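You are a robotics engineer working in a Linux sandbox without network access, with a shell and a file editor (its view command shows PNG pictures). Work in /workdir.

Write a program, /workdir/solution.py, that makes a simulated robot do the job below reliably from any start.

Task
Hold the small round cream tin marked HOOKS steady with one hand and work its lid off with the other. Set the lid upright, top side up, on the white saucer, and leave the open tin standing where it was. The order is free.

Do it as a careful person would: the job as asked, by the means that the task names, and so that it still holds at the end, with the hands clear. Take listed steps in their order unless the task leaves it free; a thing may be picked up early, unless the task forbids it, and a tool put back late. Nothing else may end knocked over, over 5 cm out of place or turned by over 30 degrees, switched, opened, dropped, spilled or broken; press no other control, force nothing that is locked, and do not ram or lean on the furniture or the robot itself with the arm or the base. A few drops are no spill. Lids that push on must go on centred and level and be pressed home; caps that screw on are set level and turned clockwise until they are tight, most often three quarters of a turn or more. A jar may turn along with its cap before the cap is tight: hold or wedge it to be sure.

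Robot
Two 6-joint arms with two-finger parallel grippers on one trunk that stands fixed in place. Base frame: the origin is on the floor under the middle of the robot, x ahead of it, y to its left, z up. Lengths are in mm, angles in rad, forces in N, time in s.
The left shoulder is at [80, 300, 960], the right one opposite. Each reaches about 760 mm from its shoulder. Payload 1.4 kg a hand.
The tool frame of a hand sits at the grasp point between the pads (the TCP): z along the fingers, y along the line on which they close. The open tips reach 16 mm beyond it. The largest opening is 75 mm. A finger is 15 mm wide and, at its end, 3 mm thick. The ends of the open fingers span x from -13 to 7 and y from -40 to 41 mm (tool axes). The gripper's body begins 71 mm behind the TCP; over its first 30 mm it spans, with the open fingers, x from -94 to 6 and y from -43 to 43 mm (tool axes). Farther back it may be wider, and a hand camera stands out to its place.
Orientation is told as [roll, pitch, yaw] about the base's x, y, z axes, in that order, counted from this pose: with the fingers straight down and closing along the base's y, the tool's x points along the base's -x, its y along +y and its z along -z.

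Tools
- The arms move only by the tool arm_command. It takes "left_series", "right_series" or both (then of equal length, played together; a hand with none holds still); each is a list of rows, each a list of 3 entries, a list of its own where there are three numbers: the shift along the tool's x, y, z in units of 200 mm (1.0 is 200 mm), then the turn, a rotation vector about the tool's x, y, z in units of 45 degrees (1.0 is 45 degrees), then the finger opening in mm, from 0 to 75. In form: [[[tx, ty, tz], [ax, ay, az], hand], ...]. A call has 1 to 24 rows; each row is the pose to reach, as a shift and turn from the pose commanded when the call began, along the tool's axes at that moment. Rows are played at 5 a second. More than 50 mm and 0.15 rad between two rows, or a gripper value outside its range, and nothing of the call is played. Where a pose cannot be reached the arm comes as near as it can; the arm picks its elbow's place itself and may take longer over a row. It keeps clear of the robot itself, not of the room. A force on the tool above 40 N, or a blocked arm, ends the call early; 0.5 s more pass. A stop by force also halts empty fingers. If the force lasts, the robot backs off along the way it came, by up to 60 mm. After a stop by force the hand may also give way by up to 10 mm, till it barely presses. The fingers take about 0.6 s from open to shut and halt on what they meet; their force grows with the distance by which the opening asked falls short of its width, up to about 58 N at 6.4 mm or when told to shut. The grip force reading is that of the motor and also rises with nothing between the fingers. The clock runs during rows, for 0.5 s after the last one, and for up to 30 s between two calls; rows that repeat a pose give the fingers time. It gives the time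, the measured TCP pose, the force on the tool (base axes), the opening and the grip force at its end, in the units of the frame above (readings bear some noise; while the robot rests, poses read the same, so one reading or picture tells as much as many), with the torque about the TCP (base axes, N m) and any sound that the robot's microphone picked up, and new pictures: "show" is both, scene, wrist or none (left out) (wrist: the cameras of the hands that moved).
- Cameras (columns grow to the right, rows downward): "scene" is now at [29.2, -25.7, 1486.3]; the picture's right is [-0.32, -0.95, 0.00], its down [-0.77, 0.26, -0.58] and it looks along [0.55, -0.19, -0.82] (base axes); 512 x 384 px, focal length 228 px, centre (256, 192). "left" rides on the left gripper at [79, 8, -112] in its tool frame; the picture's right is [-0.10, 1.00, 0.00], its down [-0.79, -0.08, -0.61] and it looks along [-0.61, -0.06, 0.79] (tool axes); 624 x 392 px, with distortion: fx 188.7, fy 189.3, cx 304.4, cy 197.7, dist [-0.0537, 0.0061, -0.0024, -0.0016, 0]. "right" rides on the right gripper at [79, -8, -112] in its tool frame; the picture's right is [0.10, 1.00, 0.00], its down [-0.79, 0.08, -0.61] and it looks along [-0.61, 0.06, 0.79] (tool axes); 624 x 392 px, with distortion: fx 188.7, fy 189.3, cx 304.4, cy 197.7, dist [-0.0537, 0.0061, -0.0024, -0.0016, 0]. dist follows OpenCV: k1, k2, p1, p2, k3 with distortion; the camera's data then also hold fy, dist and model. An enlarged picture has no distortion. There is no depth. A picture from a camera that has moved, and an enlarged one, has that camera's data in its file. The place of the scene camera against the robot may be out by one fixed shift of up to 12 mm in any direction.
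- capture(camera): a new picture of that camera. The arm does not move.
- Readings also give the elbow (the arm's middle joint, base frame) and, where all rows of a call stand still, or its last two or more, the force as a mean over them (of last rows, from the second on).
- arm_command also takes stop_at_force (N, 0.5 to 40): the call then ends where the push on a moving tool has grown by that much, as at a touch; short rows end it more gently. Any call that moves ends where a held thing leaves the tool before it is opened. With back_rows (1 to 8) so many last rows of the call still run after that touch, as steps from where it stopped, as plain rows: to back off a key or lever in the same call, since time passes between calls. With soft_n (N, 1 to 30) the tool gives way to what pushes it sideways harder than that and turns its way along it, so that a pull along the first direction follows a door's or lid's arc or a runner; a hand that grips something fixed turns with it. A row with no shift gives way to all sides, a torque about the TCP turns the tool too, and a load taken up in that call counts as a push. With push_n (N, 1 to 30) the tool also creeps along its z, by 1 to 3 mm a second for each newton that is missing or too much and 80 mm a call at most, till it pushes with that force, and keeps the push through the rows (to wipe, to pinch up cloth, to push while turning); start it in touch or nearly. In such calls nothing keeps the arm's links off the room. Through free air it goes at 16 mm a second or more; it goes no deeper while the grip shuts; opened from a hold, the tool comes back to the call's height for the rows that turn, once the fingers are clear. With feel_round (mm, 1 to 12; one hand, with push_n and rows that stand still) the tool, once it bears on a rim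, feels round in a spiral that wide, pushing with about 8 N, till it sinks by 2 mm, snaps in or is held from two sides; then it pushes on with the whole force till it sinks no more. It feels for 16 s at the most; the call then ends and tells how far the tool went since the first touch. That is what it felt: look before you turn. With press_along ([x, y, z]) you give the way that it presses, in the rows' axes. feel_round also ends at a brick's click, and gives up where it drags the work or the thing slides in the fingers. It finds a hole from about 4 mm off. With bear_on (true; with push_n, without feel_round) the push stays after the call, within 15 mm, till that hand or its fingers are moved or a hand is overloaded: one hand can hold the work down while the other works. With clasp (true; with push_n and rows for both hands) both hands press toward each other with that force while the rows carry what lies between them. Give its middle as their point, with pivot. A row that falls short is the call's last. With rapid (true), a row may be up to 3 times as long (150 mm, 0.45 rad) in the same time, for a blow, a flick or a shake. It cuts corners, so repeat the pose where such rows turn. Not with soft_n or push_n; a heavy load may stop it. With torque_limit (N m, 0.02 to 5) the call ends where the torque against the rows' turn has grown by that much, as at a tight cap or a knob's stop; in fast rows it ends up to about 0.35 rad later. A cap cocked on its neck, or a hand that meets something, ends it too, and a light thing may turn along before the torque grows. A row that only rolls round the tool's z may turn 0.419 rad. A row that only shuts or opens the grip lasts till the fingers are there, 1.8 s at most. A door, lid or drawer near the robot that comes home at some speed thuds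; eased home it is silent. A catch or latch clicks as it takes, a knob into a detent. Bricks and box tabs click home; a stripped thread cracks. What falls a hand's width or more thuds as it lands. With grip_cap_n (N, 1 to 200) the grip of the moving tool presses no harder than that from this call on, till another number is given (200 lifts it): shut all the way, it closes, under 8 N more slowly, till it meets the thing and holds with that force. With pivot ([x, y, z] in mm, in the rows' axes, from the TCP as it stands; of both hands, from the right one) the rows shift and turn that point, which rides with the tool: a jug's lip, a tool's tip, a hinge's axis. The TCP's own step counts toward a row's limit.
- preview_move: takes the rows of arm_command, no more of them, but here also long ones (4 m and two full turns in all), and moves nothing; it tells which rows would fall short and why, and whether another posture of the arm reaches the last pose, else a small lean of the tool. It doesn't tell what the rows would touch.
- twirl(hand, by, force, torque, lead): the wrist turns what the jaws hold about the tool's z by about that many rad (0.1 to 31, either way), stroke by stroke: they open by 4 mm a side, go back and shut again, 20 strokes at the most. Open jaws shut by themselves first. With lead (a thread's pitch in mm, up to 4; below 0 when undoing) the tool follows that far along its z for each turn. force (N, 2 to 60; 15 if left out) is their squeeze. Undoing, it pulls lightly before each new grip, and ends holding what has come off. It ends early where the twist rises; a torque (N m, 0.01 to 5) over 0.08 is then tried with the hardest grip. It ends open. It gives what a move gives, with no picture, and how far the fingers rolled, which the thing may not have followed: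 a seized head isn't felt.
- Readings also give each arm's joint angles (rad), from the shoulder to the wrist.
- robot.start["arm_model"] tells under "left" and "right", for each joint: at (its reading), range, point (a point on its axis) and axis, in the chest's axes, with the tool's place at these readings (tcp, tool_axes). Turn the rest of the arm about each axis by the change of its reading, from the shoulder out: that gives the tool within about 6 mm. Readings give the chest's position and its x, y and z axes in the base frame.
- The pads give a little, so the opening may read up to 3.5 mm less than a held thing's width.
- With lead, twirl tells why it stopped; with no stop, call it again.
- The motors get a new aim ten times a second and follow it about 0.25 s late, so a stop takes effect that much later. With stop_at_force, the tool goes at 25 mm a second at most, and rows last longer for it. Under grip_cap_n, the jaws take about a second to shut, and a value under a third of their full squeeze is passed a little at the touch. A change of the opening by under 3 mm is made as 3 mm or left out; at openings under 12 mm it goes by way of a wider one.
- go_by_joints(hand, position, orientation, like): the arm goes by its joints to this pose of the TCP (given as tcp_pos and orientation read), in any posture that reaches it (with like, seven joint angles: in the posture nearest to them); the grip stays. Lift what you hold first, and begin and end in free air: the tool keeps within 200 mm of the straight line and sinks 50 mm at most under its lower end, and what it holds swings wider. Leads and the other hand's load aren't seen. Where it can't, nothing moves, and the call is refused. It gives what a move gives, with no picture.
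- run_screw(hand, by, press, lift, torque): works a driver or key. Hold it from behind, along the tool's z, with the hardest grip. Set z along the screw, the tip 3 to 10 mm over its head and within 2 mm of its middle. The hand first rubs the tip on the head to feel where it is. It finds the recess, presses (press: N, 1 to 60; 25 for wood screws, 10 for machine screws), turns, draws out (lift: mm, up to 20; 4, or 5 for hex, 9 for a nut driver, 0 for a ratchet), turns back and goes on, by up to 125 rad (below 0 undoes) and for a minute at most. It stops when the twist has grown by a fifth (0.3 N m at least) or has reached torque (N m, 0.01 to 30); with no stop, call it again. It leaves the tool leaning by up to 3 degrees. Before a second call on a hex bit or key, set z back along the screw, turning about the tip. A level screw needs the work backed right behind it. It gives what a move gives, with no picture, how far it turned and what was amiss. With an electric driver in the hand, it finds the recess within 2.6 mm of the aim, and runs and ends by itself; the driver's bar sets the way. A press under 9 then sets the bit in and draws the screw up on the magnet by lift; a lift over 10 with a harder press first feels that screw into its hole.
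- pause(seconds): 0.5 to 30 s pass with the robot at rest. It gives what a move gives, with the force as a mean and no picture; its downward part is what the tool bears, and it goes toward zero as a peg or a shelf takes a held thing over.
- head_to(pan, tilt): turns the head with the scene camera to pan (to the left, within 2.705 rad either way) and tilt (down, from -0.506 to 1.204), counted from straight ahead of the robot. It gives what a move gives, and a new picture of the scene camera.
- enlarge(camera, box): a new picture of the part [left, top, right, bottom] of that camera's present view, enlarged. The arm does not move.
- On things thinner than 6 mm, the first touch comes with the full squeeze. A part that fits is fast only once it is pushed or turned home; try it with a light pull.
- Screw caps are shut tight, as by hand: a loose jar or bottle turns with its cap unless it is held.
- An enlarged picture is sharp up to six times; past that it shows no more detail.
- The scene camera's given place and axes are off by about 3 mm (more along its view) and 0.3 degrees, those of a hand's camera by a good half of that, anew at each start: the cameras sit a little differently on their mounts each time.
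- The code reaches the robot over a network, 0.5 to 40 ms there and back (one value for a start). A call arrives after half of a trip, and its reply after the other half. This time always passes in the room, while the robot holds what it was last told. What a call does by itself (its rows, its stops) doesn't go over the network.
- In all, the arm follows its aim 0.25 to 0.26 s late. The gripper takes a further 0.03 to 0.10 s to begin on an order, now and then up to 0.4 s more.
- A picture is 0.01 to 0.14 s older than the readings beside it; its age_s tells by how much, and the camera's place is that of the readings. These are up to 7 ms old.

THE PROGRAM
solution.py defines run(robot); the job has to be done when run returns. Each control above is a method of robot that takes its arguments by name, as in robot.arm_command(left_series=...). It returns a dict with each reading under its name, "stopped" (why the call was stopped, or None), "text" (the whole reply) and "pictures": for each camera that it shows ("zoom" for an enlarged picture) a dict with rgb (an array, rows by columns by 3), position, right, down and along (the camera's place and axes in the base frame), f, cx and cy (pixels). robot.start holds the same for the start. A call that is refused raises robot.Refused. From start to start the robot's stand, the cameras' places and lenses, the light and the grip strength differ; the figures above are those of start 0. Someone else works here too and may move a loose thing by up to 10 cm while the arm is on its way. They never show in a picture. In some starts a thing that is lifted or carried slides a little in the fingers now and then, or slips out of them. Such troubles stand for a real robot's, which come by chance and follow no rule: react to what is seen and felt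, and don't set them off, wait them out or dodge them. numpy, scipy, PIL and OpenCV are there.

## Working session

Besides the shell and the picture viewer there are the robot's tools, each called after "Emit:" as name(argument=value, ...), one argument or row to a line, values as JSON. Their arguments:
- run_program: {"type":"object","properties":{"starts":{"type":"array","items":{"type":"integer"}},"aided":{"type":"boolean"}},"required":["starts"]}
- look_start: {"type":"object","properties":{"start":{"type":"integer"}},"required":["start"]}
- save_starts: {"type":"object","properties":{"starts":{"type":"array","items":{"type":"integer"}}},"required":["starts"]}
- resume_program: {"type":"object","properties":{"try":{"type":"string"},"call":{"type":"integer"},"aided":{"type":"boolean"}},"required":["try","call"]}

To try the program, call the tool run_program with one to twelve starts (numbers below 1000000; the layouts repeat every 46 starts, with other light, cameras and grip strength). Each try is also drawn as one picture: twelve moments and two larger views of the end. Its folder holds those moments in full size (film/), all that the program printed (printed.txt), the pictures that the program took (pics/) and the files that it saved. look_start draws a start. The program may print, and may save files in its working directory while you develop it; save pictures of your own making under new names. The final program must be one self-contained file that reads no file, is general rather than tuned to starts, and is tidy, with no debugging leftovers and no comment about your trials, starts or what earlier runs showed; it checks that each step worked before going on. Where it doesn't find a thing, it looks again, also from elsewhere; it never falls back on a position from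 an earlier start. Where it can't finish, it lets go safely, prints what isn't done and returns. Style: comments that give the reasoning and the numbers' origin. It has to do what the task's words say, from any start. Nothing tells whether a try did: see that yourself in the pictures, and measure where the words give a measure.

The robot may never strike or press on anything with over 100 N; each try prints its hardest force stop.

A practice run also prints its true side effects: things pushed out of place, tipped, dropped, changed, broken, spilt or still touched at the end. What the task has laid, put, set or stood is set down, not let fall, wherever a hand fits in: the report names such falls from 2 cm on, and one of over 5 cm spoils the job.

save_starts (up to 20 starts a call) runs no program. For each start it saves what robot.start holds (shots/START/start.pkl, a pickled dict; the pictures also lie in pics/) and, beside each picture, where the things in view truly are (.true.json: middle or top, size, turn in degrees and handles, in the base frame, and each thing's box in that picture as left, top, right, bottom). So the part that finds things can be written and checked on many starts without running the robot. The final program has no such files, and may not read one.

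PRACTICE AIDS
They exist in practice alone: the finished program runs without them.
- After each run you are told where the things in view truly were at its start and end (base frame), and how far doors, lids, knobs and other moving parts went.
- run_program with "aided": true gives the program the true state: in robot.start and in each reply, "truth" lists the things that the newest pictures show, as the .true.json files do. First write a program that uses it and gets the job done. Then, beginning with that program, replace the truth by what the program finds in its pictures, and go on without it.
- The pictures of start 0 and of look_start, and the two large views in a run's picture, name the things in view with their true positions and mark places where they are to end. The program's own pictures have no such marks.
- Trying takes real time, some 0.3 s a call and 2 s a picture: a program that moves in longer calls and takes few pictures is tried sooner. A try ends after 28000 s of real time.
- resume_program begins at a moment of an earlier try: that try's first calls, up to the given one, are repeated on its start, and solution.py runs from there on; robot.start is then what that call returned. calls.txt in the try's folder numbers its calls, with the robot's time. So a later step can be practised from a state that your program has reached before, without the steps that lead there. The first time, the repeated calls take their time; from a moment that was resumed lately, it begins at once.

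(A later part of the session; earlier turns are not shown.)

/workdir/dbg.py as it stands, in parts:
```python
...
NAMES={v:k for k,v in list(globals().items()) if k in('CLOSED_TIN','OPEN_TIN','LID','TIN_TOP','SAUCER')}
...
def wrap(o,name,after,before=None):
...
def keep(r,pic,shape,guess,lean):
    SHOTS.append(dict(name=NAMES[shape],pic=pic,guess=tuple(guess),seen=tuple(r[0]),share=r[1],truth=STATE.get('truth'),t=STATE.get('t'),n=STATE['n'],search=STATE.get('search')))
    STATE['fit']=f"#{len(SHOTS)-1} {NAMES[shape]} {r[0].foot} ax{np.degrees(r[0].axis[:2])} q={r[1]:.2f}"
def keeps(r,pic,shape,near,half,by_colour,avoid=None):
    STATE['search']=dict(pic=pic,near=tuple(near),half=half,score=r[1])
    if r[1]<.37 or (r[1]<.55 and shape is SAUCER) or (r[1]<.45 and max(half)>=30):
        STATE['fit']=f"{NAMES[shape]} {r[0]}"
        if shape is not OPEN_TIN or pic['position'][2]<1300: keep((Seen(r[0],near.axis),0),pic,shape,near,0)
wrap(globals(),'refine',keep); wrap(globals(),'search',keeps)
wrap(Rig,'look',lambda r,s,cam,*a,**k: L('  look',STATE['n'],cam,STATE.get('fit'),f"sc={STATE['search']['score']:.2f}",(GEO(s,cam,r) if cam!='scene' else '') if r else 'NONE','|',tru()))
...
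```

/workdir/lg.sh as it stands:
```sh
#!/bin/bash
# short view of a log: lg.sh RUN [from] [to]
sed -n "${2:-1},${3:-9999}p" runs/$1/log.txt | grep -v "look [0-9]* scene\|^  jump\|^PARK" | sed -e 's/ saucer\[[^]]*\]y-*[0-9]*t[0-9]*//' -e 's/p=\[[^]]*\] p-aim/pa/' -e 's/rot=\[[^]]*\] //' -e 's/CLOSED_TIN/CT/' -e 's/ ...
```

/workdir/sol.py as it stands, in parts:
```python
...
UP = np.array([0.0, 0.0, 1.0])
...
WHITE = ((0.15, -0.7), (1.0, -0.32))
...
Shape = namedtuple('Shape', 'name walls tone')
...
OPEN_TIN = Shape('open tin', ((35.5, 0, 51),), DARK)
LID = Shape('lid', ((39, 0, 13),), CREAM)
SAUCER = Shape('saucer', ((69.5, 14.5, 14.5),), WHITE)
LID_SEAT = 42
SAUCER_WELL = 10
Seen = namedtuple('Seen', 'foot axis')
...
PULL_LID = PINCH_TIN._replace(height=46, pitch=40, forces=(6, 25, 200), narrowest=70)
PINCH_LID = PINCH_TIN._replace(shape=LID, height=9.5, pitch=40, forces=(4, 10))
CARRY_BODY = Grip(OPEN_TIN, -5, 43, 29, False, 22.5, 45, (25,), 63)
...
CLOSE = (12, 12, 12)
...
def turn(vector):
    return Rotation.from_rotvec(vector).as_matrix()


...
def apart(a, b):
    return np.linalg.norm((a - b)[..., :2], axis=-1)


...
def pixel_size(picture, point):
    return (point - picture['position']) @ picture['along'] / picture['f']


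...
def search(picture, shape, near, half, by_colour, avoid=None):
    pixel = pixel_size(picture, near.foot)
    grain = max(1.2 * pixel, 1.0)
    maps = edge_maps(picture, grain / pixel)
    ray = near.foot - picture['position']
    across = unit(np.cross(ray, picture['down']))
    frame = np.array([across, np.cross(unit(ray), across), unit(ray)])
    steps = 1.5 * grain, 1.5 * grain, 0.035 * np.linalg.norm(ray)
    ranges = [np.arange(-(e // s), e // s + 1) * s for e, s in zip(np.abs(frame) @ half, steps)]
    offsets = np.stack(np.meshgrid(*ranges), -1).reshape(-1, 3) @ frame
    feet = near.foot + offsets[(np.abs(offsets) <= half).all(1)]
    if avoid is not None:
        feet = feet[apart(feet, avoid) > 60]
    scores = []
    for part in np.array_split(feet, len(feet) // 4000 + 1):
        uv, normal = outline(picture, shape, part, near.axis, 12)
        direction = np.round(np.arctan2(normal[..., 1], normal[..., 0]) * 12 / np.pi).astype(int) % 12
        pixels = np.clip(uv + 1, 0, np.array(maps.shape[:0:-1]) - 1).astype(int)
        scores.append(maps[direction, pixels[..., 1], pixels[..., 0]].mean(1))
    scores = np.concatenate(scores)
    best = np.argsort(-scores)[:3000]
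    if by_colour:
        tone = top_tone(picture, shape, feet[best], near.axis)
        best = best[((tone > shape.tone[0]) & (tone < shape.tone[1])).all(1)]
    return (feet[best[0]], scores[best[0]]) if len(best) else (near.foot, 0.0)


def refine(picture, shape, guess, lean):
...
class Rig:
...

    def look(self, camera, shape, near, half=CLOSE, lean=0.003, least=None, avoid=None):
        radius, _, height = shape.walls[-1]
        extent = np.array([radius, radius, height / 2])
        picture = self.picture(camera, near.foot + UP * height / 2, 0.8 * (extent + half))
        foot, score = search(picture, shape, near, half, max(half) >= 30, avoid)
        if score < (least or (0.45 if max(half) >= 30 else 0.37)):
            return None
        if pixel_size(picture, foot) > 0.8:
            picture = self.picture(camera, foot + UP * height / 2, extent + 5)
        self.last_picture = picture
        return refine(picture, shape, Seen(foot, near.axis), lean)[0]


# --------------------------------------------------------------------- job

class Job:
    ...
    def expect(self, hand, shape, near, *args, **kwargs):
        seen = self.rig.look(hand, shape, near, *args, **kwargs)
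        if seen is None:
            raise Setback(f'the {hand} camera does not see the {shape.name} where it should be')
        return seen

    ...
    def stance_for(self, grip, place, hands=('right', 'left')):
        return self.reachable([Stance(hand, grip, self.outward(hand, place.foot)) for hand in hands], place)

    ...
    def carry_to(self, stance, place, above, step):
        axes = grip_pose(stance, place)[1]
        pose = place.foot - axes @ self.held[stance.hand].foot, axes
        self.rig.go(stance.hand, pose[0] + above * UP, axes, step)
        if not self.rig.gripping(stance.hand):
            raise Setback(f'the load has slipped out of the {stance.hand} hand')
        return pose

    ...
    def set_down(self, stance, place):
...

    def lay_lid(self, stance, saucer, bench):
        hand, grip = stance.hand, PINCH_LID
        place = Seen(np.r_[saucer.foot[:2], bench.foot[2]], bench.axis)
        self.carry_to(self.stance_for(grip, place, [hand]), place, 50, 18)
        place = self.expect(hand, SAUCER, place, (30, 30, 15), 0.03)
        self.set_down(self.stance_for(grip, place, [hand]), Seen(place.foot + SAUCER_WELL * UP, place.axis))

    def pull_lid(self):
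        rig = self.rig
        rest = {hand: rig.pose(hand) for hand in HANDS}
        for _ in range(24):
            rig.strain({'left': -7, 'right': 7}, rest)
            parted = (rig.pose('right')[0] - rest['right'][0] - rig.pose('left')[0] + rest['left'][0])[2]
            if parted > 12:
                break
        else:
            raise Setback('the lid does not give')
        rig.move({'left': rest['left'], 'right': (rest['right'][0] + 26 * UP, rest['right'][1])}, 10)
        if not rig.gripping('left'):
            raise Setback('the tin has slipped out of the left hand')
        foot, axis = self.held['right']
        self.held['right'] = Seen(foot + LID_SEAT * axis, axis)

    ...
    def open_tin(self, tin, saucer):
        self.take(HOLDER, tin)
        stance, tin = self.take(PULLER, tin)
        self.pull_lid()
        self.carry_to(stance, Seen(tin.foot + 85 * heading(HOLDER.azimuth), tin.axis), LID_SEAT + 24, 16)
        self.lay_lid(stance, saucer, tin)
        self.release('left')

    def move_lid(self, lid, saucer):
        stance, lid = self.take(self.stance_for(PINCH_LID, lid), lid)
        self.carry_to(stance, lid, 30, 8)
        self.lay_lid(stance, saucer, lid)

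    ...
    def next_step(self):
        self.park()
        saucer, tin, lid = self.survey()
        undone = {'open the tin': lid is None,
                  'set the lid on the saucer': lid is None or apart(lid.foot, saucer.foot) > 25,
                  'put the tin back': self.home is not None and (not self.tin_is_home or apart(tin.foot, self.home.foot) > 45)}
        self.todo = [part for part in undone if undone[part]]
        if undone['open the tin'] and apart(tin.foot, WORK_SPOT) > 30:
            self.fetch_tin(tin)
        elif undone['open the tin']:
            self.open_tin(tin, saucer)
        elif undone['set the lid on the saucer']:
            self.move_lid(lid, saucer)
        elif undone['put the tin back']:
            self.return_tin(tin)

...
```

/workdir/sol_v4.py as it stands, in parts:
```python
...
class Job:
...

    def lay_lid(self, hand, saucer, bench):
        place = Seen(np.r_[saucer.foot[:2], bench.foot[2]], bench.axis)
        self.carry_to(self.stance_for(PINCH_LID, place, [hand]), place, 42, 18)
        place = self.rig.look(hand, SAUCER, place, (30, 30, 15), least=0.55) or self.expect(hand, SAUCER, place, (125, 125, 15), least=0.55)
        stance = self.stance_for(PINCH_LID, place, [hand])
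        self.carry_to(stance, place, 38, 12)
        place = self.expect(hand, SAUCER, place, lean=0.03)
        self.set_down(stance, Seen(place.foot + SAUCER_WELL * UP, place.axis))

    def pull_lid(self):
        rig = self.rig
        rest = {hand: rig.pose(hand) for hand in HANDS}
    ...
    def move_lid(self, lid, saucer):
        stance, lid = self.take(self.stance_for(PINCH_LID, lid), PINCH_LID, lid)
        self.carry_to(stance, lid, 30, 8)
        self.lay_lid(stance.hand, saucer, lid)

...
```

```bash
cd /workdir && python3 - <<'EOF'
s=open('sol.py').read()
s=s.replace("SAUCER = Shape('saucer', ((69.5, 14.5, 14.5),), WHITE)","SAUCER = Shape('saucer', ((70, 11.5, 15),), WHITE)")
s=s.replace("height=9.5, pitch=40, forces=(4, 10))","short=11.5, height=8, pitch=40, forces=(4, 15))")
s=s.replace("return (feet[best[0]], scores[best[0]]) if len(best) else (near.foot, 0.0)","return (Seen(feet[best[0]], near.axis), scores[best[0]]) if len(best) else (near, 0.0)")
a=s.index("    def look(self"); b=s.index("# --------------------------------------------------------------------- job")
s=s[:a]+'''    def look(self, camera, shape, near, half=CLOSE, lean=0.003, avoid=None):
        radius, _, height = shape.walls[-1]
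        extent = np.array([radius, radius, height / 2])
        picture = self.picture(camera, near.foot + UP * height / 2, 0.8 * (extent + half))
        wide = max(half) >= 30
        axes = [turn(tilt * picture['right']) @ near.axis for tilt in ((0, -0.05, 0.05) if wide and lean > 0.01 else (0,))]
        guess, score = max((search(picture, shape, Seen(near.foot, axis), half, wide, avoid) for axis in axes),
                           key=lambda found: found[1])
        if score < (0.45 if wide else 0.37):
            return None
        if pixel_size(picture, guess.foot) > 0.8:
            picture = self.picture(camera, guess.foot + UP * height / 2, extent + 5)
        self.last_picture = picture
        return refine(picture, shape, guess, lean)[0]


'''+s[b:]
a=s.index("    def lay_lid("); b=s.index("    def pull_lid(")
s=s[:a]+'''    def lay_lid(self, hand, saucer, bench):
        saucer = Seen(np.r_[saucer.foot[:2], bench.foot[2]], bench.axis)
        for _ in range(3):
            stance = self.stance_for(PINCH_LID, saucer, [hand])
            self.carry_to(stance, saucer, 52, 18)
            expected, saucer = saucer, self.expect(hand, SAUCER, saucer, (125, 125, 20), 0.03)
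            if apart(saucer.foot, expected.foot) < 25:
                break
        self.set_down(stance, Seen(saucer.foot + SAUCER_WELL * UP, saucer.axis))

'''+s[b:]
s=s.replace("self.lay_lid(stance, saucer, tin)","self.lay_lid(stance.hand, saucer, tin)").replace("self.lay_lid(stance, saucer, lid)","self.lay_lid(stance.hand, saucer, lid)")
s=s.replace("apart(lid.foot, saucer.foot) > 25","apart(lid.foot, saucer.foot) > 27")
open('sol.py','w').write(s)
d=open('dbg.py').read()
a=d.index("def keeps("); b=d.index("wrap(globals(),'refine'")
d=d[:a]+'''def keeps(r,pic,shape,near,half,by_colour,avoid=None):
    q=STATE.get('search')
    if q and q['pic'] is pic and q['score']>r[1]: return
    STATE['search']=dict(pic=pic,near=tuple(near),half=half,score=r[1]); STATE['fit']=f"{NAMES[shape]} {r[0].foot}"
    if r[1]<(.45 if by_colour else .37) and (shape is not OPEN_TIN or pic['position'][2]<1300): keep((r[0],0),pic,shape,near,0)
'''+d[b:]
open('dbg.py','w').write(d)
EOF
python3 -c "import sol"; cat sol.py dbg.py > solution.py
```

```text
(no output)
```

Emit:
run_program(
  starts=[2,5,14,17,18,19,20,21],
  aided=true,
)

```text
start 2: the program ran to its end; ended at 176 s after 183 calls; force stops 0; side effects: none; picture: runs/028_start2/film.png
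truly, at the start (base frame, mm): tin middle [670.0, -50.0, 886.0], turned -90.0 degrees; pink-rimmed saucer middle [630.0, -250.0, 868.0], turned -90.0 degrees; tin lid middle [670.0, -50.0, 908.0], turned -90.0 degrees; marker pen middle [780.0, -360.0, 869.0], turned -82.0 degrees; contents card middle [805.0, -220.0, 860.0], turned -90.0 degrees; rabbit figurine middle [809.0, 421.0, 910.0], turned 160.0 degrees; wrapped bundle middle [830.0, 300.0, 888.0], turned -80.0 degrees
truly, at the end (base frame, mm): tin middle [676.0, -47.0, 886.0], turned -90.0 degrees; tin lid middle [636.0, -249.0, 875.0], turned -133.0 degrees; pink-rimmed saucer middle [630.0, -250.0, 868.0], turned -90.0 degrees; rabbit figurine middle [809.0, 421.0, 910.0], turned 160.0 degrees; marker pen middle [780.0, -360.0, 869.0], turned -82.0 degrees; teacup middle [811.0, 531.0, 891.0], turned 110.0 degrees; teacup middle [819.0, 629.0, 891.0], turned -70.0 degrees; hardware pouch middle [850.0, -518.0, 865.0]; wrapped bundle middle [830.0, 300.0, 888.0], turned -80.0 degrees; contents card middle [805.0, -220.0, 860.0], turned -90.0 degrees; packing tape roll middle [890.0, -370.0, 884.0], turned -90.0 degrees
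truly, parts that move: parcel scale tare key slides from 0 (shut) to 3 (open) mm: -0 at the start, -0 to -0 on the way, -0 at the end; label dial turns from 0 (shut) to 180 (open) degrees: 0 at the start, 0 to 0 on the way, 0 at the end; label printer print key slides from 0 (shut) to 3 (open) mm: -0 at the start, -0 to -0 on the way, -0 at the end; label printer switch turns from 0 (shut) to 50 (open) degrees: -0 at the start, -0 to -0 on the way, -0 at the end
pull calls 7
done

start 5: the program ran to its end; ended at 171 s after 181 calls; force stops 0; side effects: none; picture: runs/028_start5/film.png
truly, at the start (base frame, mm): tin middle [670.0, -50.0, 886.0], turned -90.0 degrees; pink-rimmed saucer middle [630.0, -250.0, 868.0], turned -90.0 degrees; tin lid middle [670.0, -50.0, 908.0], turned -90.0 degrees; marker pen middle [780.0, -360.0, 869.0], turned -82.0 degrees; contents card middle [805.0, -220.0, 860.0], turned -90.0 degrees; rabbit figurine middle [809.0, 421.0, 910.0], turned 160.0 degrees; wrapped bundle middle [830.0, 300.0, 888.0], turned -80.0 degrees
truly, at the end (base frame, mm): tin middle [672.0, -48.0, 886.0], turned -91.0 degrees; tin lid middle [634.0, -250.0, 875.0], turned -137.0 degrees; pink-rimmed saucer middle [630.0, -250.0, 868.0], turned -90.0 degrees; rabbit figurine middle [809.0, 421.0, 910.0], turned 160.0 degrees; marker pen middle [780.0, -360.0, 869.0], turned -82.0 degrees; teacup middle [811.0, 531.0, 891.0], turned 110.0 degrees; teacup middle [819.0, 629.0, 891.0], turned -70.0 degrees; hardware pouch middle [850.0, -518.0, 865.0]; wrapped bundle middle [830.0, 300.0, 888.0], turned -80.0 degrees; contents card middle [805.0, -220.0, 860.0], turned -90.0 degrees; packing tape roll middle [890.0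, -370.0, 884.0], turned -90.0 degrees
truly, parts that move: parcel scale tare key slides from 0 (shut) to 3 (open) mm: -0 at the start, -0 to -0 on the way, -0 at the end; label dial turns from 0 (shut) to 180 (open) degrees: 0 at the start, 0 to 0 on the way, 0 at the end; label printer print key slides from 0 (shut) to 3 (open) mm: -0 at the start, -0 to -0 on the way, -0 at the end; label printer switch turns from 0 (shut) to 50 (open) degrees: -0 at the start, -0 to -0 on the way, -0 at the end
pull calls 8
done

start 14: the program ran to its end; ended at 173 s after 186 calls; force stops 0; side effects: none; picture: runs/028_start14/film.png
truly, at the start (base frame, mm): tin middle [670.0, -50.0, 886.0], turned -90.0 degrees; pink-rimmed saucer middle [630.0, -250.0, 868.0], turned -90.0 degrees; tin lid middle [670.0, -50.0, 908.0], turned -90.0 degrees; marker pen middle [780.0, -360.0, 869.0], turned -82.0 degrees; contents card middle [805.0, -220.0, 860.0], turned -90.0 degrees; rabbit figurine middle [809.0, 421.0, 910.0], turned 160.0 degrees; wrapped bundle middle [830.0, 300.0, 888.0], turned -80.0 degrees
truly, at the end (base frame, mm): tin middle [675.0, -49.0, 886.0], turned -91.0 degrees; tin lid middle [636.0, -251.0, 875.0], turned -136.0 degrees; pink-rimmed saucer middle [630.0, -250.0, 868.0], turned -90.0 degrees; marker pen middle [780.0, -360.0, 869.0], turned -82.0 degrees; rabbit figurine middle [809.0, 421.0, 910.0], turned 160.0 degrees; teacup middle [811.0, 531.0, 891.0], turned 110.0 degrees; teacup middle [819.0, 629.0, 891.0], turned -70.0 degrees; hardware pouch middle [850.0, -518.0, 865.0]; wrapped bundle middle [830.0, 300.0, 888.0], turned -80.0 degrees; contents card middle [805.0, -220.0, 860.0], turned -90.0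 degrees; packing tape roll middle [890.0, -370.0, 884.0], turned -90.0 degrees
truly, parts that move: parcel scale tare key slides from 0 (shut) to 3 (open) mm: -0 at the start, -0 to -0 on the way, -0 at the end; label dial turns from 0 (shut) to 180 (open) degrees: 0 at the start, 0 to 0 on the way, 0 at the end; label printer print key slides from 0 (shut) to 3 (open) mm: -0 at the start, -0 to -0 on the way, -0 at the end; label printer switch turns from 0 (shut) to 50 (open) degrees: -0 at the start, -0 to -0 on the way, -0 at the end
pull calls 10
done

start 17: the program ran to its end; ended at 177 s after 187 calls; force stops 0; side effects: none; picture: runs/028_start17/film.png
truly, at the start (base frame, mm): tin middle [670.0, -50.0, 886.0], turned -90.0 degrees; pink-rimmed saucer middle [630.0, -250.0, 868.0], turned -90.0 degrees; tin lid middle [670.0, -50.0, 908.0], turned -90.0 degrees; marker pen middle [780.0, -360.0, 869.0], turned -82.0 degrees; contents card middle [805.0, -220.0, 860.0], turned -90.0 degrees; rabbit figurine middle [809.0, 421.0, 910.0], turned 160.0 degrees; wrapped bundle middle [830.0, 300.0, 888.0], turned -80.0 degrees
truly, at the end (base frame, mm): tin middle [675.0, -49.0, 886.0], turned -91.0 degrees; tin lid middle [635.0, -253.0, 875.0], turned -136.0 degrees; pink-rimmed saucer middle [630.0, -250.0, 868.0], turned -90.0 degrees; rabbit figurine middle [809.0, 421.0, 910.0], turned 160.0 degrees; marker pen middle [780.0, -360.0, 869.0], turned -82.0 degrees; teacup middle [811.0, 531.0, 891.0], turned 110.0 degrees; teacup middle [819.0, 629.0, 891.0], turned -70.0 degrees; hardware pouch middle [850.0, -518.0, 865.0]; wrapped bundle middle [830.0, 300.0, 888.0], turned -80.0 degrees; contents card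 middle [805.0, -220.0, 860.0], turned -90.0 degrees; packing tape roll middle [890.0, -370.0, 884.0], turned -90.0 degrees
truly, parts that move: parcel scale tare key slides from 0 (shut) to 3 (open) mm: -0 at the start, -0 to -0 on the way, -0 at the end; label dial turns from 0 (shut) to 180 (open) degrees: 0 at the start, 0 to 0 on the way, 0 at the end; label printer print key slides from 0 (shut) to 3 (open) mm: -0 at the start, -0 to -0 on the way, -0 at the end; label printer switch turns from 0 (shut) to 50 (open) degrees: -0 at the start, -0 to -0 on the way, -0 at the end
pull calls 8
done

start 18: the program ran to its end; ended at 245 s after 267 calls; force stops 0; side effects: tin/cap is still touched; picture: runs/028_start18/film.png
truly, at the start (base frame, mm): tin middle [670.0, 0.0, 886.0], turned -90.0 degrees; pink-rimmed saucer middle [630.0, -200.0, 868.0], turned -90.0 degrees; marker pen middle [780.0, -310.0, 869.0], turned -82.0 degrees; tin lid middle [670.0, 0.0, 908.0], turned -90.0 degrees; contents card middle [805.0, -170.0, 860.0], turned -90.0 degrees; wrapped bundle middle [830.0, 350.0, 888.0], turned -80.0 degrees; rabbit figurine middle [809.0, 471.0, 910.0], turned 160.0 degrees
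truly, at the end (base frame, mm): tin middle [532.0, 9.0, 886.0], turned -70.0 degrees; tin lid middle [427.0, -444.0, 1045.0], turned -161.0 degrees; rabbit figurine middle [809.0, 471.0, 910.0], turned 160.0 degrees; teacup middle [811.0, 581.0, 891.0], turned 110.0 degrees; pink-rimmed saucer middle [629.0, -202.0, 868.0], turned -93.0 degrees; wrapped bundle middle [830.0, 350.0, 888.0], turned -80.0 degrees; teacup middle [819.0, 679.0, 891.0], turned -70.0 degrees; marker pen middle [780.0, -310.0, 869.0], turned -82.0 degrees
truly, parts that move: label dial turns from 0 (shut) to 180 (open) degrees: 0 at the start, 0 to 0 on the way, 0 at the end; label printer switch turns from 0 (shut) to 50 (open) degrees: -0 at the start, -0 to -0 on the way, -0 at the end; label printer print key slides from 0 (shut) to 3 (open) mm: -0 at the start, -0 to -0 on the way, -0 at the end; parcel scale tare key slides from 0 (shut) to 3 (open) mm: -0 at the start, -0 to -0 on the way, -0 at the end
pull calls 8
setback: the load sticks between the fingers
setback: it found no way there; nothing moved
setback: it found no way there; nothing moved
setback: it found no way there; nothing moved
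not done: open the tin, set the lid on the saucer, put the tin back

start 19: the program ran to its end; ended at 173 s after 175 calls; force stops 0; side effects: none; picture: runs/028_start19/film.png
truly, at the start (base frame, mm): tin middle [670.0, -100.0, 886.0], turned -90.0 degrees; pink-rimmed saucer middle [630.0, -300.0, 868.0], turned -90.0 degrees; tin lid middle [670.0, -100.0, 908.0], turned -90.0 degrees; marker pen middle [780.0, -410.0, 869.0], turned -82.0 degrees; contents card middle [805.0, -270.0, 860.0], turned -90.0 degrees; rabbit figurine middle [809.0, 371.0, 910.0], turned 160.0 degrees; rubber stamp middle [790.0, -120.0, 898.0], turned -90.0 degrees; wrapped bundle middle [830.0, 250.0, 888.0], turned -80.0 degrees
truly, at the end (base frame, mm): tin middle [674.0, -97.0, 886.0], turned -89.0 degrees; tin lid middle [633.0, -302.0, 875.0], turned -143.0 degrees; pink-rimmed saucer middle [630.0, -300.0, 868.0], turned -90.0 degrees; marker pen middle [780.0, -410.0, 869.0], turned -82.0 degrees; teacup middle [811.0, 481.0, 891.0], turned 110.0 degrees; rabbit figurine middle [809.0, 371.0, 910.0], turned 160.0 degrees; teacup middle [819.0, 579.0, 891.0], turned -70.0 degrees; hardware pouch middle [850.0, -568.0, 865.0]; contents card middle [805.0, -270.0, 860.0], turned -90.0 degrees; wrapped bundle middle [830.0, 250.0, 888.0], turned -80.0 degrees; packing tape roll middle [890.0, -420.0, 884.0], turned -90.0 degrees
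truly, parts that move: parcel scale tare key slides from 0 (shut) to 3 (open) mm: -0 at the start, -0 to -0 on the way, -0 at the end; label dial turns from 0 (shut) to 180 (open) degrees: 0 at the start, 0 to 0 on the way, 0 at the end; label printer print key slides from 0 (shut) to 3 (open) mm: -0 at the start, -0 to -0 on the way, -0 at the end
pull calls 7
done

start 20: the program ran to its end; ended at 171 s after 182 calls; force stops 0; side effects: none; picture: runs/028_start20/film.png
truly, at the start (base frame, mm): tin middle [670.0, -50.0, 886.0], turned -90.0 degrees; pink-rimmed saucer middle [630.0, -250.0, 868.0], turned -90.0 degrees; tin lid middle [670.0, -50.0, 908.0], turned -90.0 degrees; marker pen middle [780.0, -360.0, 869.0], turned -82.0 degrees; contents card middle [805.0, -220.0, 860.0], turned -90.0 degrees; rabbit figurine middle [809.0, 421.0, 910.0], turned 160.0 degrees; wrapped bundle middle [830.0, 300.0, 888.0], turned -80.0 degrees
truly, at the end (base frame, mm): tin middle [675.0, -46.0, 886.0], turned -92.0 degrees; tin lid middle [640.0, -251.0, 876.0], turned -135.0 degrees; pink-rimmed saucer middle [630.0, -250.0, 868.0], turned -90.0 degrees; marker pen middle [780.0, -360.0, 869.0], turned -82.0 degrees; rabbit figurine middle [809.0, 421.0, 910.0], turned 160.0 degrees; teacup middle [811.0, 531.0, 891.0], turned 110.0 degrees; teacup middle [819.0, 629.0, 891.0], turned -70.0 degrees; hardware pouch middle [850.0, -518.0, 865.0]; wrapped bundle middle [830.0, 300.0, 888.0], turned -80.0 degrees; contents card middle [805.0, -220.0, 860.0], turned -90.0 degrees; packing tape roll middle [890.0, -370.0, 884.0], turned -90.0 degrees
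truly, parts that move: label printer switch turns from 0 (shut) to 50 (open) degrees: -0 at the start, -0 to -0 on the way, -0 at the end
pull calls 6
done

start 21: the program ran to its end; ended at 170 s after 175 calls; force stops 0; side effects: none; picture: runs/028_start21/film.png
truly, at the start (base frame, mm): tin middle [670.0, 0.0, 886.0], turned -90.0 degrees; pink-rimmed saucer middle [630.0, -200.0, 868.0], turned -90.0 degrees; marker pen middle [780.0, -310.0, 869.0], turned -82.0 degrees; tin lid middle [670.0, 0.0, 908.0], turned -90.0 degrees; contents card middle [805.0, -170.0, 860.0], turned -90.0 degrees; wrapped bundle middle [830.0, 350.0, 888.0], turned -80.0 degrees; rabbit figurine middle [809.0, 471.0, 910.0], turned 160.0 degrees
truly, at the end (base frame, mm): tin middle [672.0, 5.0, 886.0], turned -90.0 degrees; tin lid middle [635.0, -200.0, 875.0], turned -129.0 degrees; pink-rimmed saucer middle [630.0, -200.0, 868.0], turned -90.0 degrees; rabbit figurine middle [809.0, 471.0, 910.0], turned 160.0 degrees; teacup middle [811.0, 581.0, 891.0], turned 110.0 degrees; marker pen middle [780.0, -310.0, 869.0], turned -82.0 degrees; wrapped bundle middle [830.0, 350.0, 888.0], turned -80.0 degrees; hardware pouch middle [850.0, -468.0, 865.0]; teacup middle [819.0, 679.0, 891.0], turned -70.0 degrees
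truly, parts that move: parcel scale tare key slides from 0 (shut) to 3 (open) mm: -0 at the start, -0 to -0 on the way, -0 at the end; label dial turns from 0 (shut) to 180 (open) degrees: 0 at the start, 0 to 0 on the way, 0 at the end; label printer print key slides from 0 (shut) to 3 (open) mm: -0 at the start, -0 to -0 on the way, -0 at the end; label printer switch turns from 0 (shut) to 50 (open) degrees: -0 at the start, -0 to -0 on the way, -0 at the end
pull calls 7
done
```

```bash
cd /workdir; n=$(grep -n "^TAKE.*\[69\]" runs/028_start18/log.txt | head -1 | cut -d: -f1); W=190 ./lg.sh 028_start18 $n $((n+120)) | grep -v "^ mv.* r pa[^|]*$" | sed -e 's/l pa=[^|]*|//' -e 's/| tin\[[^]]*\]y[-0-9]*t[0-9]*//' | head -90
```

```text
TAKE 77 72.0 [69]
 look 80 right #17 CT [539.7 18.9 868.1] ax[-3.4 -0.2] q=0.80 sc=0.60 s=82.4 side=11.5 h=97.1 th=41.6 roll=3.7 w=75.0  in lid[533. 12. 908.]y-70t0
 go 82 78.4 n=2 err=[ 0.4 -0.2 2.3] [0.1 0.1 0.2] r pa=[ 0.5 -0.9 -6.1] F=[9.8 1.4 0.2] w=75.0 g=0.0
 look 83 right #18 CT [537.4 21.8 870.9] ax[-3.7 -0.5] q=0.85 sc=0.71 s=62.2 side=2.7 h=69.2 th=40.4 roll=0.0 w=75.0  in lid[533. 12. 908.]y-70t0
 label 19.4 69
 go 85 80.8 n=2 err=[-1.6 -0.1 -1.5] [-0.2 0.2 0. ] r pa=[-1. -2.9 2.4] F=[-6.4 -2.3 -0.2] w=75.0 g=0.0
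 look 86 right #19 CT [536.5 22.1 869.1] ax[-3.8 -0.5] q=0.80 sc=0.72 s=29.7 side=2.8 h=53.3 th=39.9 roll=-0.0 w=75.0  in lid[533. 12. 908.]y-70t0
 look 89 right #20 CT [535.6 22.9 869.5] ax[-3.9 -0.7] q=0.82 sc=0.60 s=16.2 side=2.0 h=46.6 th=39.8 roll=-0.4 w=75.0  in lid[533. 11. 908.]y-70t0
 look 93 right #21 CT [535.2 23.1 869.5] ax[-3.7 -0.8] q=0.77 sc=0.64 s=10.0 side=1.1 h=45.0 th=39.9 roll=-0.4 w=75.0  in lid[533. 11. 908.]y-70t0
 CLOSE az=70.8 n=7 s=10.0 side=1.1 h=45.0 th=39.9 roll=-0.4 w=75.0
 jaws 94 (55.0, 6) r pa=[ 3. -1.3 7.2] F=[-4.2 -1.8 0.9] w=74.1 g=4.6
 jaws 95 (55.0, 25) r pa=[ 3.1 -1.2 7.1] F=[-4.1 -1. 0.5] w=73.5 g=22.4
 jaws 96 (55.0, 200) r pa=[ 3.1 -1.2 7.1] F=[-4.5 -2.3 1.2] w=73.2 g=48.9
 SQ right CT True 73.2
 look 97 right #22 CT [535.3 23.1 869.5] ax[-3.8 -0.8] q=0.80 sc=0.64 s=10.2 side=1.1 h=45.0 th=39.9 roll=-0.3 w=73.2  in lid[533. 11. 908.]y-70t0
 held right az=71 s=10.2 side=1.1 h=45.0 th=39.9 roll=-0.3 w=73.2
PULL_LID 97 90.7 []
 mv 98  r p=[524.4 -2.7 920.3] p-aim=[ 3. -1.7 0.4] rot=[ 0. -0.7 -0.5] F=[-9.9 -3.5 -2. ] w=72.9 g=47.8
 mv 99  r p=[524.1 -3.7 921.8] p-aim=[ 2.6 -3.1 -5.1] rot=[-0.7 -0.4 -0.9] F=[ 0.6 0. -2.2] w=72.9 g=47.2
 mv 100  r p=[524.3 -4.8 922.2] p-aim=[ 2.5 -5.4 -11.7] rot=[-1.4 -0.2 -1.2] F=[ 3.2 2.4 -4.1] w=72.6 g=46.8
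 mv 101  r p=[523.8 -5.4 923.3] p-aim=[ 1.8 -8.1 -17.6] rot=[-2.5 0.3 -1.4] F=[-5.1 -1.4 -5.3] w=72.6 g=46.0
 mv 102  r p=[523.8 -5.3 923.7] p-aim=[ 1.3 -10.5 -24.2] rot=[-3.5 0.8 -1.6] F=[-5.9 -2. -6.5] w=72.6 g=45.4
 mv 103  r p=[523.8 -5.3 924.6] p-aim=[ 0.7 -13. -30.3] rot=[-4.6 1.3 -1.8] F=[-5.5 -2.4 -7.7] w=72.6 g=44.9
 !! 104 96.4 None ['heard: pop']
 mv 104  r p=[524.4 4.2 947.9] p-aim=[ 0.8 -6. -14. ] rot=[-2. 1.1 -1.2] F=[ 4.9 1.8 -0.5] w=72.3 g=44.9
 mv 105  r p=[523.1 -2.7 943.4] p-aim=[-1.4 -0.5 -2.6] rot=[ 0.3 0.5 -0. ] F=[-1.5 -1.1 -1. ] w=72.3 g=45.0
CARRY_TO 105 97.9 [71]
 go 108 101.2 n=3 err=[-0.7 0.7 -1. ] [-0.1 0.3 -0. ] r pa=[-2.6 0.3 -9.8] F=[-3.9 0.4 -1.9] w=72.3 g=45.2
LAY_LID 108 101.2 []
CARRY_TO 108 101.2 [9]
 go 110 104.9 n=2 err=[-0.3 -0.2 -0.4] [0.2 0. 0.1] r pa=[-3.9 1.4 0.1] F=[-3. -0.3 0.2] w=72.3 g=44.7
 look 112 right #23 SAUCER [ 633.2 -198.7 870.9] ax[-3. 1.2] q=0.87 sc=0.62 s=-2.9 side=8.4 h=53.0 th=38.9 roll=1.7 w=72.3  in lid[ 644. -206. 918.]y-131t2
SET_DOWN 112 104.9 [9]
CARRY_TO 112 104.9 [9]
 go 114 111.0 n=2 err=[ 0.5 -0.5 0.7] [ 0. -0.2 -0.2] r pa=[-0.4 -0.3 5. ] F=[ 0.1 -0.1 2.3] w=72.3 g=44.4
LOWER 114 111.0 []
 jaws 121 (75.0,) r pa=[ 0.5 -0.5 1.6] F=[-0.1 0.1 0.1] w=75.0 g=0.4
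 jaws 123 (55.0, 10) r pa=[ 1. -0.6 -6. ] F=[ 4.4 -0.6 0.5] w=74.4 g=12.6
CARRY_TO 123 121.1 [9]
 go 124 122.8 n=1 err=[ 2.1 0.7 -2.4] [ 0.1 0.3 -0. ] r pa=[-2.1 -0.7 2.4] F=[-5.9 -0.4 0. ] w=74.4 g=11.8
LOWER 124 122.8 []
 jaws 129 (75.0,) r pa=[ 4.1 0.6 12.2] F=[ 0.6 0.7 -0.3] w=74.4 g=11.5
 jaws 130 (55.0,) r pa=[ 4. 0.8 12.2] F=[0.5 0.3 1.1] w=73.5 g=48.5
 jaws 132 (75.0,) r pa=[ 0.2 -0.2 0.1] F=[-0.2 0.3 0.1] w=75.0 g=0.3
 jaws 134 (55.0, 10) r pa=[ 1. -0.4 -6.1] F=[3.6 0.7 0.2] w=74.4 g=11.3
CARRY_TO 134 136.1 [9]
 go 135 137.9 n=1 err=[ 2.1 -0.2 -2.5] [-0. 0.3 -0.2] r pa=[-2.1 0.2 2.5] F=[-6.1 -1.9 0.6] w=74.4 g=11.8
LOWER 135 137.9 []
 jaws 141 (75.0,) r pa=[ 7. 1.5 15. ] F=[-3.2 -0.6 2.1] w=74.4 g=11.5
 jaws 142 (55.0,) r pa=[ 6.8 1.3 15. ] F=[-2.3 -0.2 1.7] w=73.5 g=48.9
 jaws 144 (75.0,) r pa=[0.1 0.2 0.9] F=[0.1 0.4 0.4] w=75.0 g=0.5
 jaws 146 (55.0, 10) r pa=[ 1.8 0.2 -5.9] F=[ 4.6 0.2 -0.2] w=74.4 g=11.6
CARRY_TO 146 151.6 [9]
 go 147 153.4 n=1 err=[ 1.7 0.2 -2.6] [-0.1 0.4 0. ] r pa=[-1.7 -0.2 2.6] F=[-5.5 -1.1 0. ] w=74.4 g=12.3
LOWER 147 153.4 []
 jaws 153 (75.0,) r pa=[ 4.8 1.5 15. ] F=[-1.5 -0.6 3.7] w=74.4 g=12.2
 jaws 154 (55.0,) r pa=[ 4.8 1.5 15. ] F=[-2. -1.2 2.4] w=73.5 g=47.8
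 jaws 156 (75.0,) r pa=[0.3 0.2 1.1] F=[ 0.5 -0.5 0.8] w=75.0 g=0.1
 jaws 158 (55.0, 10) r pa=[ 0.7 0.1 -6.4] F=[4.1 1.1 0. ] w=74.4 g=11.4
 xx set_down the load sticks between the fingers
 xx lay_lid the load sticks between the fingers
 xx open_tin the load sticks between the fingers
LET_GO 158 167.2 []
LOWER 158 167.2 []
RELEASE 166 173.1 []
 jaws 168 (75.0,) r pa=[ 0.4 -0.2 1.2] F=[-1.5 0.4 1. ] w=74.4 g=12.1
LOWER 170 179.1 []
 mv 171 l pa=[ 0. -0.8 4. ] F=[ 2.4 -0.2 1.2] w=64.5 g=49.3
 mv 172 l pa=[ 0.6 -1.8 7.6] F=[-6.7 1.1 0.8] w=64.5 g=49.3
 mv 173 l pa=[ 1.7 -2.2 11.3] F=[-4.9 1.2 2.9] w=64.5 g=49.5
 mv 174 l pa=[ 3. -2.6 15.3] F=[ 2.7 -0.6 5.3] w=64.5 g=49.6
 mv 175 l pa=[ 3.5 -4. 19.2] F=[0.1 1.1 3.6] w=64.5 g=49.6
 mv 176 l pa=[ 5.3 -3.7 23.1] F=[0.7 0.3 5.8] w=64.5 g=49.6
 mv 177 l pa=[ 5.5 -5.2 26.8] F=[ 0.1 -0.3 5.1] w=64.5 g=49.9
RELEASE 177 184.3 []
 jaws 179 (75.0,) l pa=[0.2 0.5 1.6] F=[ 3.6 -1. 1.3] w=74.7 g=0.0
LET_GO 206 204.1 []
RELEASE 206 204.1 []
```

```bash
cd /workdir && for s in 2 5 14 17 18 19 20 21; do echo "== $s $(grep "CLOSE az=6\|CLOSE az=7" runs/028_start$s/log.txt | cut -c9-70) | $(grep -A1 "CLOSE az=6\|CLOSE az=7" runs/028_start$s/log.txt | tail -1 | sed -e 's/.*p-aim/pa/' -e 's/rot=[^F]*//') | $(grep "held right az=[67]" runs/028_start$s/log.txt | cut -c20-) | $(grep -A3 "^LAY_LID" runs/028_start$s/log.txt | grep -o "w=[0-9.]* g=[0-9.]*" | head -1)"; done
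```

```text
== 2 az=67.3 n=7 s=10.9 side=-0.9 h=45.0 th=40.1 roll=0.2 w=75.0 | pa=[ 1.4 -1.5  9.3] F=[-1.4 -2.1  1.9] w=73.3 g=6.9 | s=11.3 side=-1.2 h=44.9 th=40.2 roll=0.1 w=72.2 | w=71.1 g=47.2
== 5 az=69.8 n=7 s=10.1 side=0.1 h=47.2 th=40.0 roll=0.0 w=75.0 | pa=[ 1.1 -0.2 -0.9] F=[4.5 1.  1.2] w=74.2 g=6.6 | s=10.2 side=0.2 h=47.1 th=40.1 roll=-0.1 w=73.0 | w=72.5 g=49.7
== 14 az=67.8 n=7 s=10.2 side=-0.3 h=45.9 th=40.2 roll=0.1 w=75.0 | pa=[ 0.8 -0.6 -0.7] F=[ 0.6 -0.6  0.3] w=73.3 g=7.3 | s=10.2 side=-0.8 h=45.6 th=40.3 roll=0.2 w=72.5 | w=71.0 g=41.4
== 17 az=69.3 n=7 s=10.0 side=0.1 h=45.4 th=40.3 roll=0.2 w=75.0 | pa=[ 0.4 -1.6  3.5] F=[-5.1 -3.3 -1.1] w=73.0 g=5.3 | s=10.1 side=0.1 h=45.6 th=40.5 roll=0.1 w=72.0 | w=71.8 g=53.0
== 18 az=70.8 n=7 s=10.0 side=1.1 h=45.0 th=39.9 roll=-0.4 w=75.0 | pa=[ 3.  -1.3  7.2] F=[-4.2 -1.8  0.9] w=74.1 g=4.6 | s=10.2 side=1.1 h=45.0 th=39.9 roll=-0.3 w=73.2 | w=72.3 g=44.7
== 19 az=67.8 n=7 s=10.5 side=-0.2 h=45.2 th=40.1 roll=-0.1 w=75.0 | pa=[ 0.1 -2.2  3.4] F=[-5.8 -2.7  0.2] w=73.5 g=7.3 | s=10.9 side=-0.4 h=44.9 th=40.5 roll=0.1 w=72.4 | w=71.4 g=44.9
== 20 az=68.3 n=11 s=11.3 side=-0.6 h=44.8 th=40.1 roll=0.0 w=74.9 | pa=[-0.1  0.6 -8. ] F=[2.4 1.4 0. ] w=72.9 g=9.4 | s=11.9 side=-1.0 h=45.1 th=40.0 roll=0.2 w=71.8 | w=69.8 g=50.7
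== 21 az=69.3 n=7 s=10.1 side=-0.1 h=45.8 th=40.0 roll=-0.1 w=75.0 | pa=[ 1.1 -1.4 -0.9] F=[ 0.9 -0.7 -0.2] w=72.8 g=5.5 | s=9.8 side=-0.5 h=45.8 th=40.0 roll=-0.2 w=72.0 | w=71.6 g=48.3
```

```bash
cd /workdir && grep -n "^    mv 11[5-9]\|^    mv 120\|^    mv 12[5-8]" runs/028_start18/log.txt | cut -c1-170; sed -n 112,126p runs/028_start18/calls.txt | cut -c1-200; ls runs/028_start18/film; for s in 2 5 14 17 19 20 21; do echo "== $s"; awk '/^LAY_LID/{f=1} f&&/^LOWER/{g=1} g{print} g&&/jaws/{exit}' runs/028_start$s/log.txt | grep -o "p=\[[^]]*\] p-aim=\[[^]]*\]\|w=[0-9.]*" | tr '\n' ' ' | sed -e 's/p-aim//g' -e 's/  */ /g' | cut -c1-420; echo; done
```

```text
102:    mv 115 r p=[ 608.8 -203.4  894.4] p-aim=[0.8 0.1 7. ] rot=[ 0.4 -0.2  0.2] F=[1.9 1.2 1.7] w=72.3 g=44.7
103:    mv 116 r p=[ 609.8 -203.2  892.9] p-aim=[2.8 0.7 9.5] rot=[ 0.4 -1.   0.3] F=[-2.7  0.   1.9] w=72.3 g=45.9
104:    mv 117 r p=[ 610.1 -203.3  892.7] p-aim=[ 4.8  1.1 13.3] rot=[ 0.3 -1.7  0.2] F=[0.9 0.  2.9] w=72.3 g=45.2
105:    mv 118 r p=[ 610.1 -203.   892.6] p-aim=[ 6.8  1.8 17.2] rot=[ 0.3 -2.5  0.2] F=[4.1 0.9 3. ] w=72.3 g=44.7
106:    mv 119 r p=[ 610.5 -202.9  892. ] p-aim=[ 9.2  2.6 20.6] rot=[ 0.4 -3.4  0.3] F=[-5.2 -2.1  2.4] w=72.3 g=45.2
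112:    mv 125 r p=[ 605.6 -204.4  894. ] p-aim=[-3.7 -1.1  0.9] rot=[-0.3 -0.   0. ] F=[-4.2  0.4 -0.3] w=74.4 g=11.5
113:    mv 126 r p=[ 608.8 -203.3  892.9] p-aim=[-2.1 -0.5  3.8] rot=[-0.2 -0.   0.2] F=[-8.1 -1.8  0.6] w=74.4 g=12.0
114:    mv 127 r p=[ 610.3 -203.3  892.6] p-aim=[ 0.3 -0.   7.5] rot=[-0.2 -0.4  0.2] F=[-1.3 -1.4  3.6] w=74.4 g=12.3
115:    mv 128 r p=[ 611.7 -202.9  892.4] p-aim=[ 3.9  0.8 11.3] rot=[ 0.  -1.5  0.2] F=[ 0.6 -0.3  5.1] w=74.4 g=11.8
112 108.2 s enlarge
113 110.3 s arm_command
114 111.0 s arm_command
115 111.8 s arm_command
116 112.5 s arm_command
117 113.2 s arm_command
118 114.0 s arm_command
119 114.7 s arm_command
120 116.1 s arm_command
121 117.8 s arm_command
122 119.4 s arm_command
123 121.1 s arm_command
124 122.8 s arm_command
125 123.6 s arm_command
126 124.3 s arm_command
00_0s.png
01_20s.png
02_36s.png
03_60s.png
04_78s.png
05_100s.png
06_121s.png
07_152s.png
08_179s.png
09_204s.png
10_221s.png
11_245s.png
== 2
p=[ 603.9 -250. 891.2] =[-1.4 -1.1 3.4] w=71.1 p=[ 603.9 -250.3 887.6] =[-2. -1.6 3.8] w=71.1 p=[ 605.7 -249.7 887.1] =[-0.8 -1.5 7.3] w=71.1 p=[ 607.8 -249.3 886.7] =[ 2.2 -1.1 10.9] w=70.8 p=[ 607.8 -249.1 886.4] =[ 4.7 -0.6 14.6] w=70.8 p=[ 608.6 -249.4 887.9] =[ 0.8 -0.3 1.5] w=75.0 

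== 5
p=[ 605.6 -253.5 891.6] =[ 0.4 -0.7 3.8] w=72.5 p=[ 606.1 -253.4 890.1] =[ 1. -0.6 6.3] w=72.5 p=[ 604.7 -253.6 885.4] =[ 0.1 -0.7 5.6] w=72.5 p=[ 606.3 -254.2 883.8] =[ 1.1 -1.4 8. ] w=72.2 p=[ 607.4 -253.3 883.7] =[ 2.9 -1. 11.9] w=72.2 p=[ 608.3 -252.7 882.8] =[ 5.4 -0.3 15. ] w=72.0 p=[ 608.4 -252.9 882.6] =[ 7.7 0.2 18.8] w=72.0 p=[ 609.2 -253.1 884.5] =[ 0.8 -0.2 1.9] w=75.0 

== 14
p=[ 606.3 -253. 880.5] =[ 0.4 -1.3 8.1] w=71.0 p=[ 609.3 -252. 879.3] =[ 4. -0.2 10.9] w=71.0 p=[ 609.8 -252.1 879. ] =[ 7.5 0.5 14.6] w=71.0 p=[ 609.6 -251.5 878.5] =[10.7 1.8 18.1] w=71.0 p=[ 609.6 -252. 878.7] =[14. 2.6 22.3] w=71.0 p=[ 610.4 -251.8 879.8] =[0.8 0.2 1.1] w=75.0 

== 17
p=[ 607.7 -256.5 882.4] =[1.3 2. 6.4] w=71.8 p=[ 608.1 -255.6 881.4] =[2.8 2.3 9.4] w=71.8 p=[ 609.1 -255.6 881.3] =[ 5.2 2.4 13.3] w=71.8 p=[ 609.6 -256. 881. ] =[ 7.9 2.2 17. ] w=71.8 p=[ 610.2 -255.5 881.9] =[0.6 0.5 0.9] w=75.0 

== 19
p=[ 605.4 -302.1 878.5] =[-0. -1.5 6.5] w=71.4 p=[ 608. -301.8 878. ] =[ 2.7 -1.2 10. ] w=71.4 p=[ 609.2 -301.6 877.2] =[ 6.1 -0.7 13.2] w=71.4 p=[ 609.1 -303.1 876.9] =[ 9.2 -1.8 16.9] w=71.4 p=[ 609.6 -303. 877.8] =[0.5 0.1 0.9] w=75.0 

== 20
p=[ 605.9 -249.5 899.5] =[0.9 0. 6.7] w=69.8 p=[ 606.8 -250.2 899. ] =[ 2.5 0. 10.2] w=69.8 p=[ 607.8 -250.6 899.1] =[ 5. -0.2 14.3] w=69.8 p=[ 607.5 -249.9 898.3] =[ 7. 0.3 17.5] w=69.8 p=[ 608.3 -250.2 900. ] =[ 0.8 -0.3 1.7] w=74.9 

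== 21
p=[ 606.9 -206.1 883.8] =[-0.2 1.5 5.9] w=71.6 p=[ 608.4 -204.9 882.6] =[1.3 2.5 8.7] w=71.6 p=[ 610.1 -205.8 882.3] =[ 4.2 2.4 12.4] w=71.6 p=[ 610. -205.9 882.1] =[ 6.7 2.3 16.2] w=71.6 p=[ 610.6 -205.2 883.4] =[0.6 0.7 1.3] w=75.0 
```

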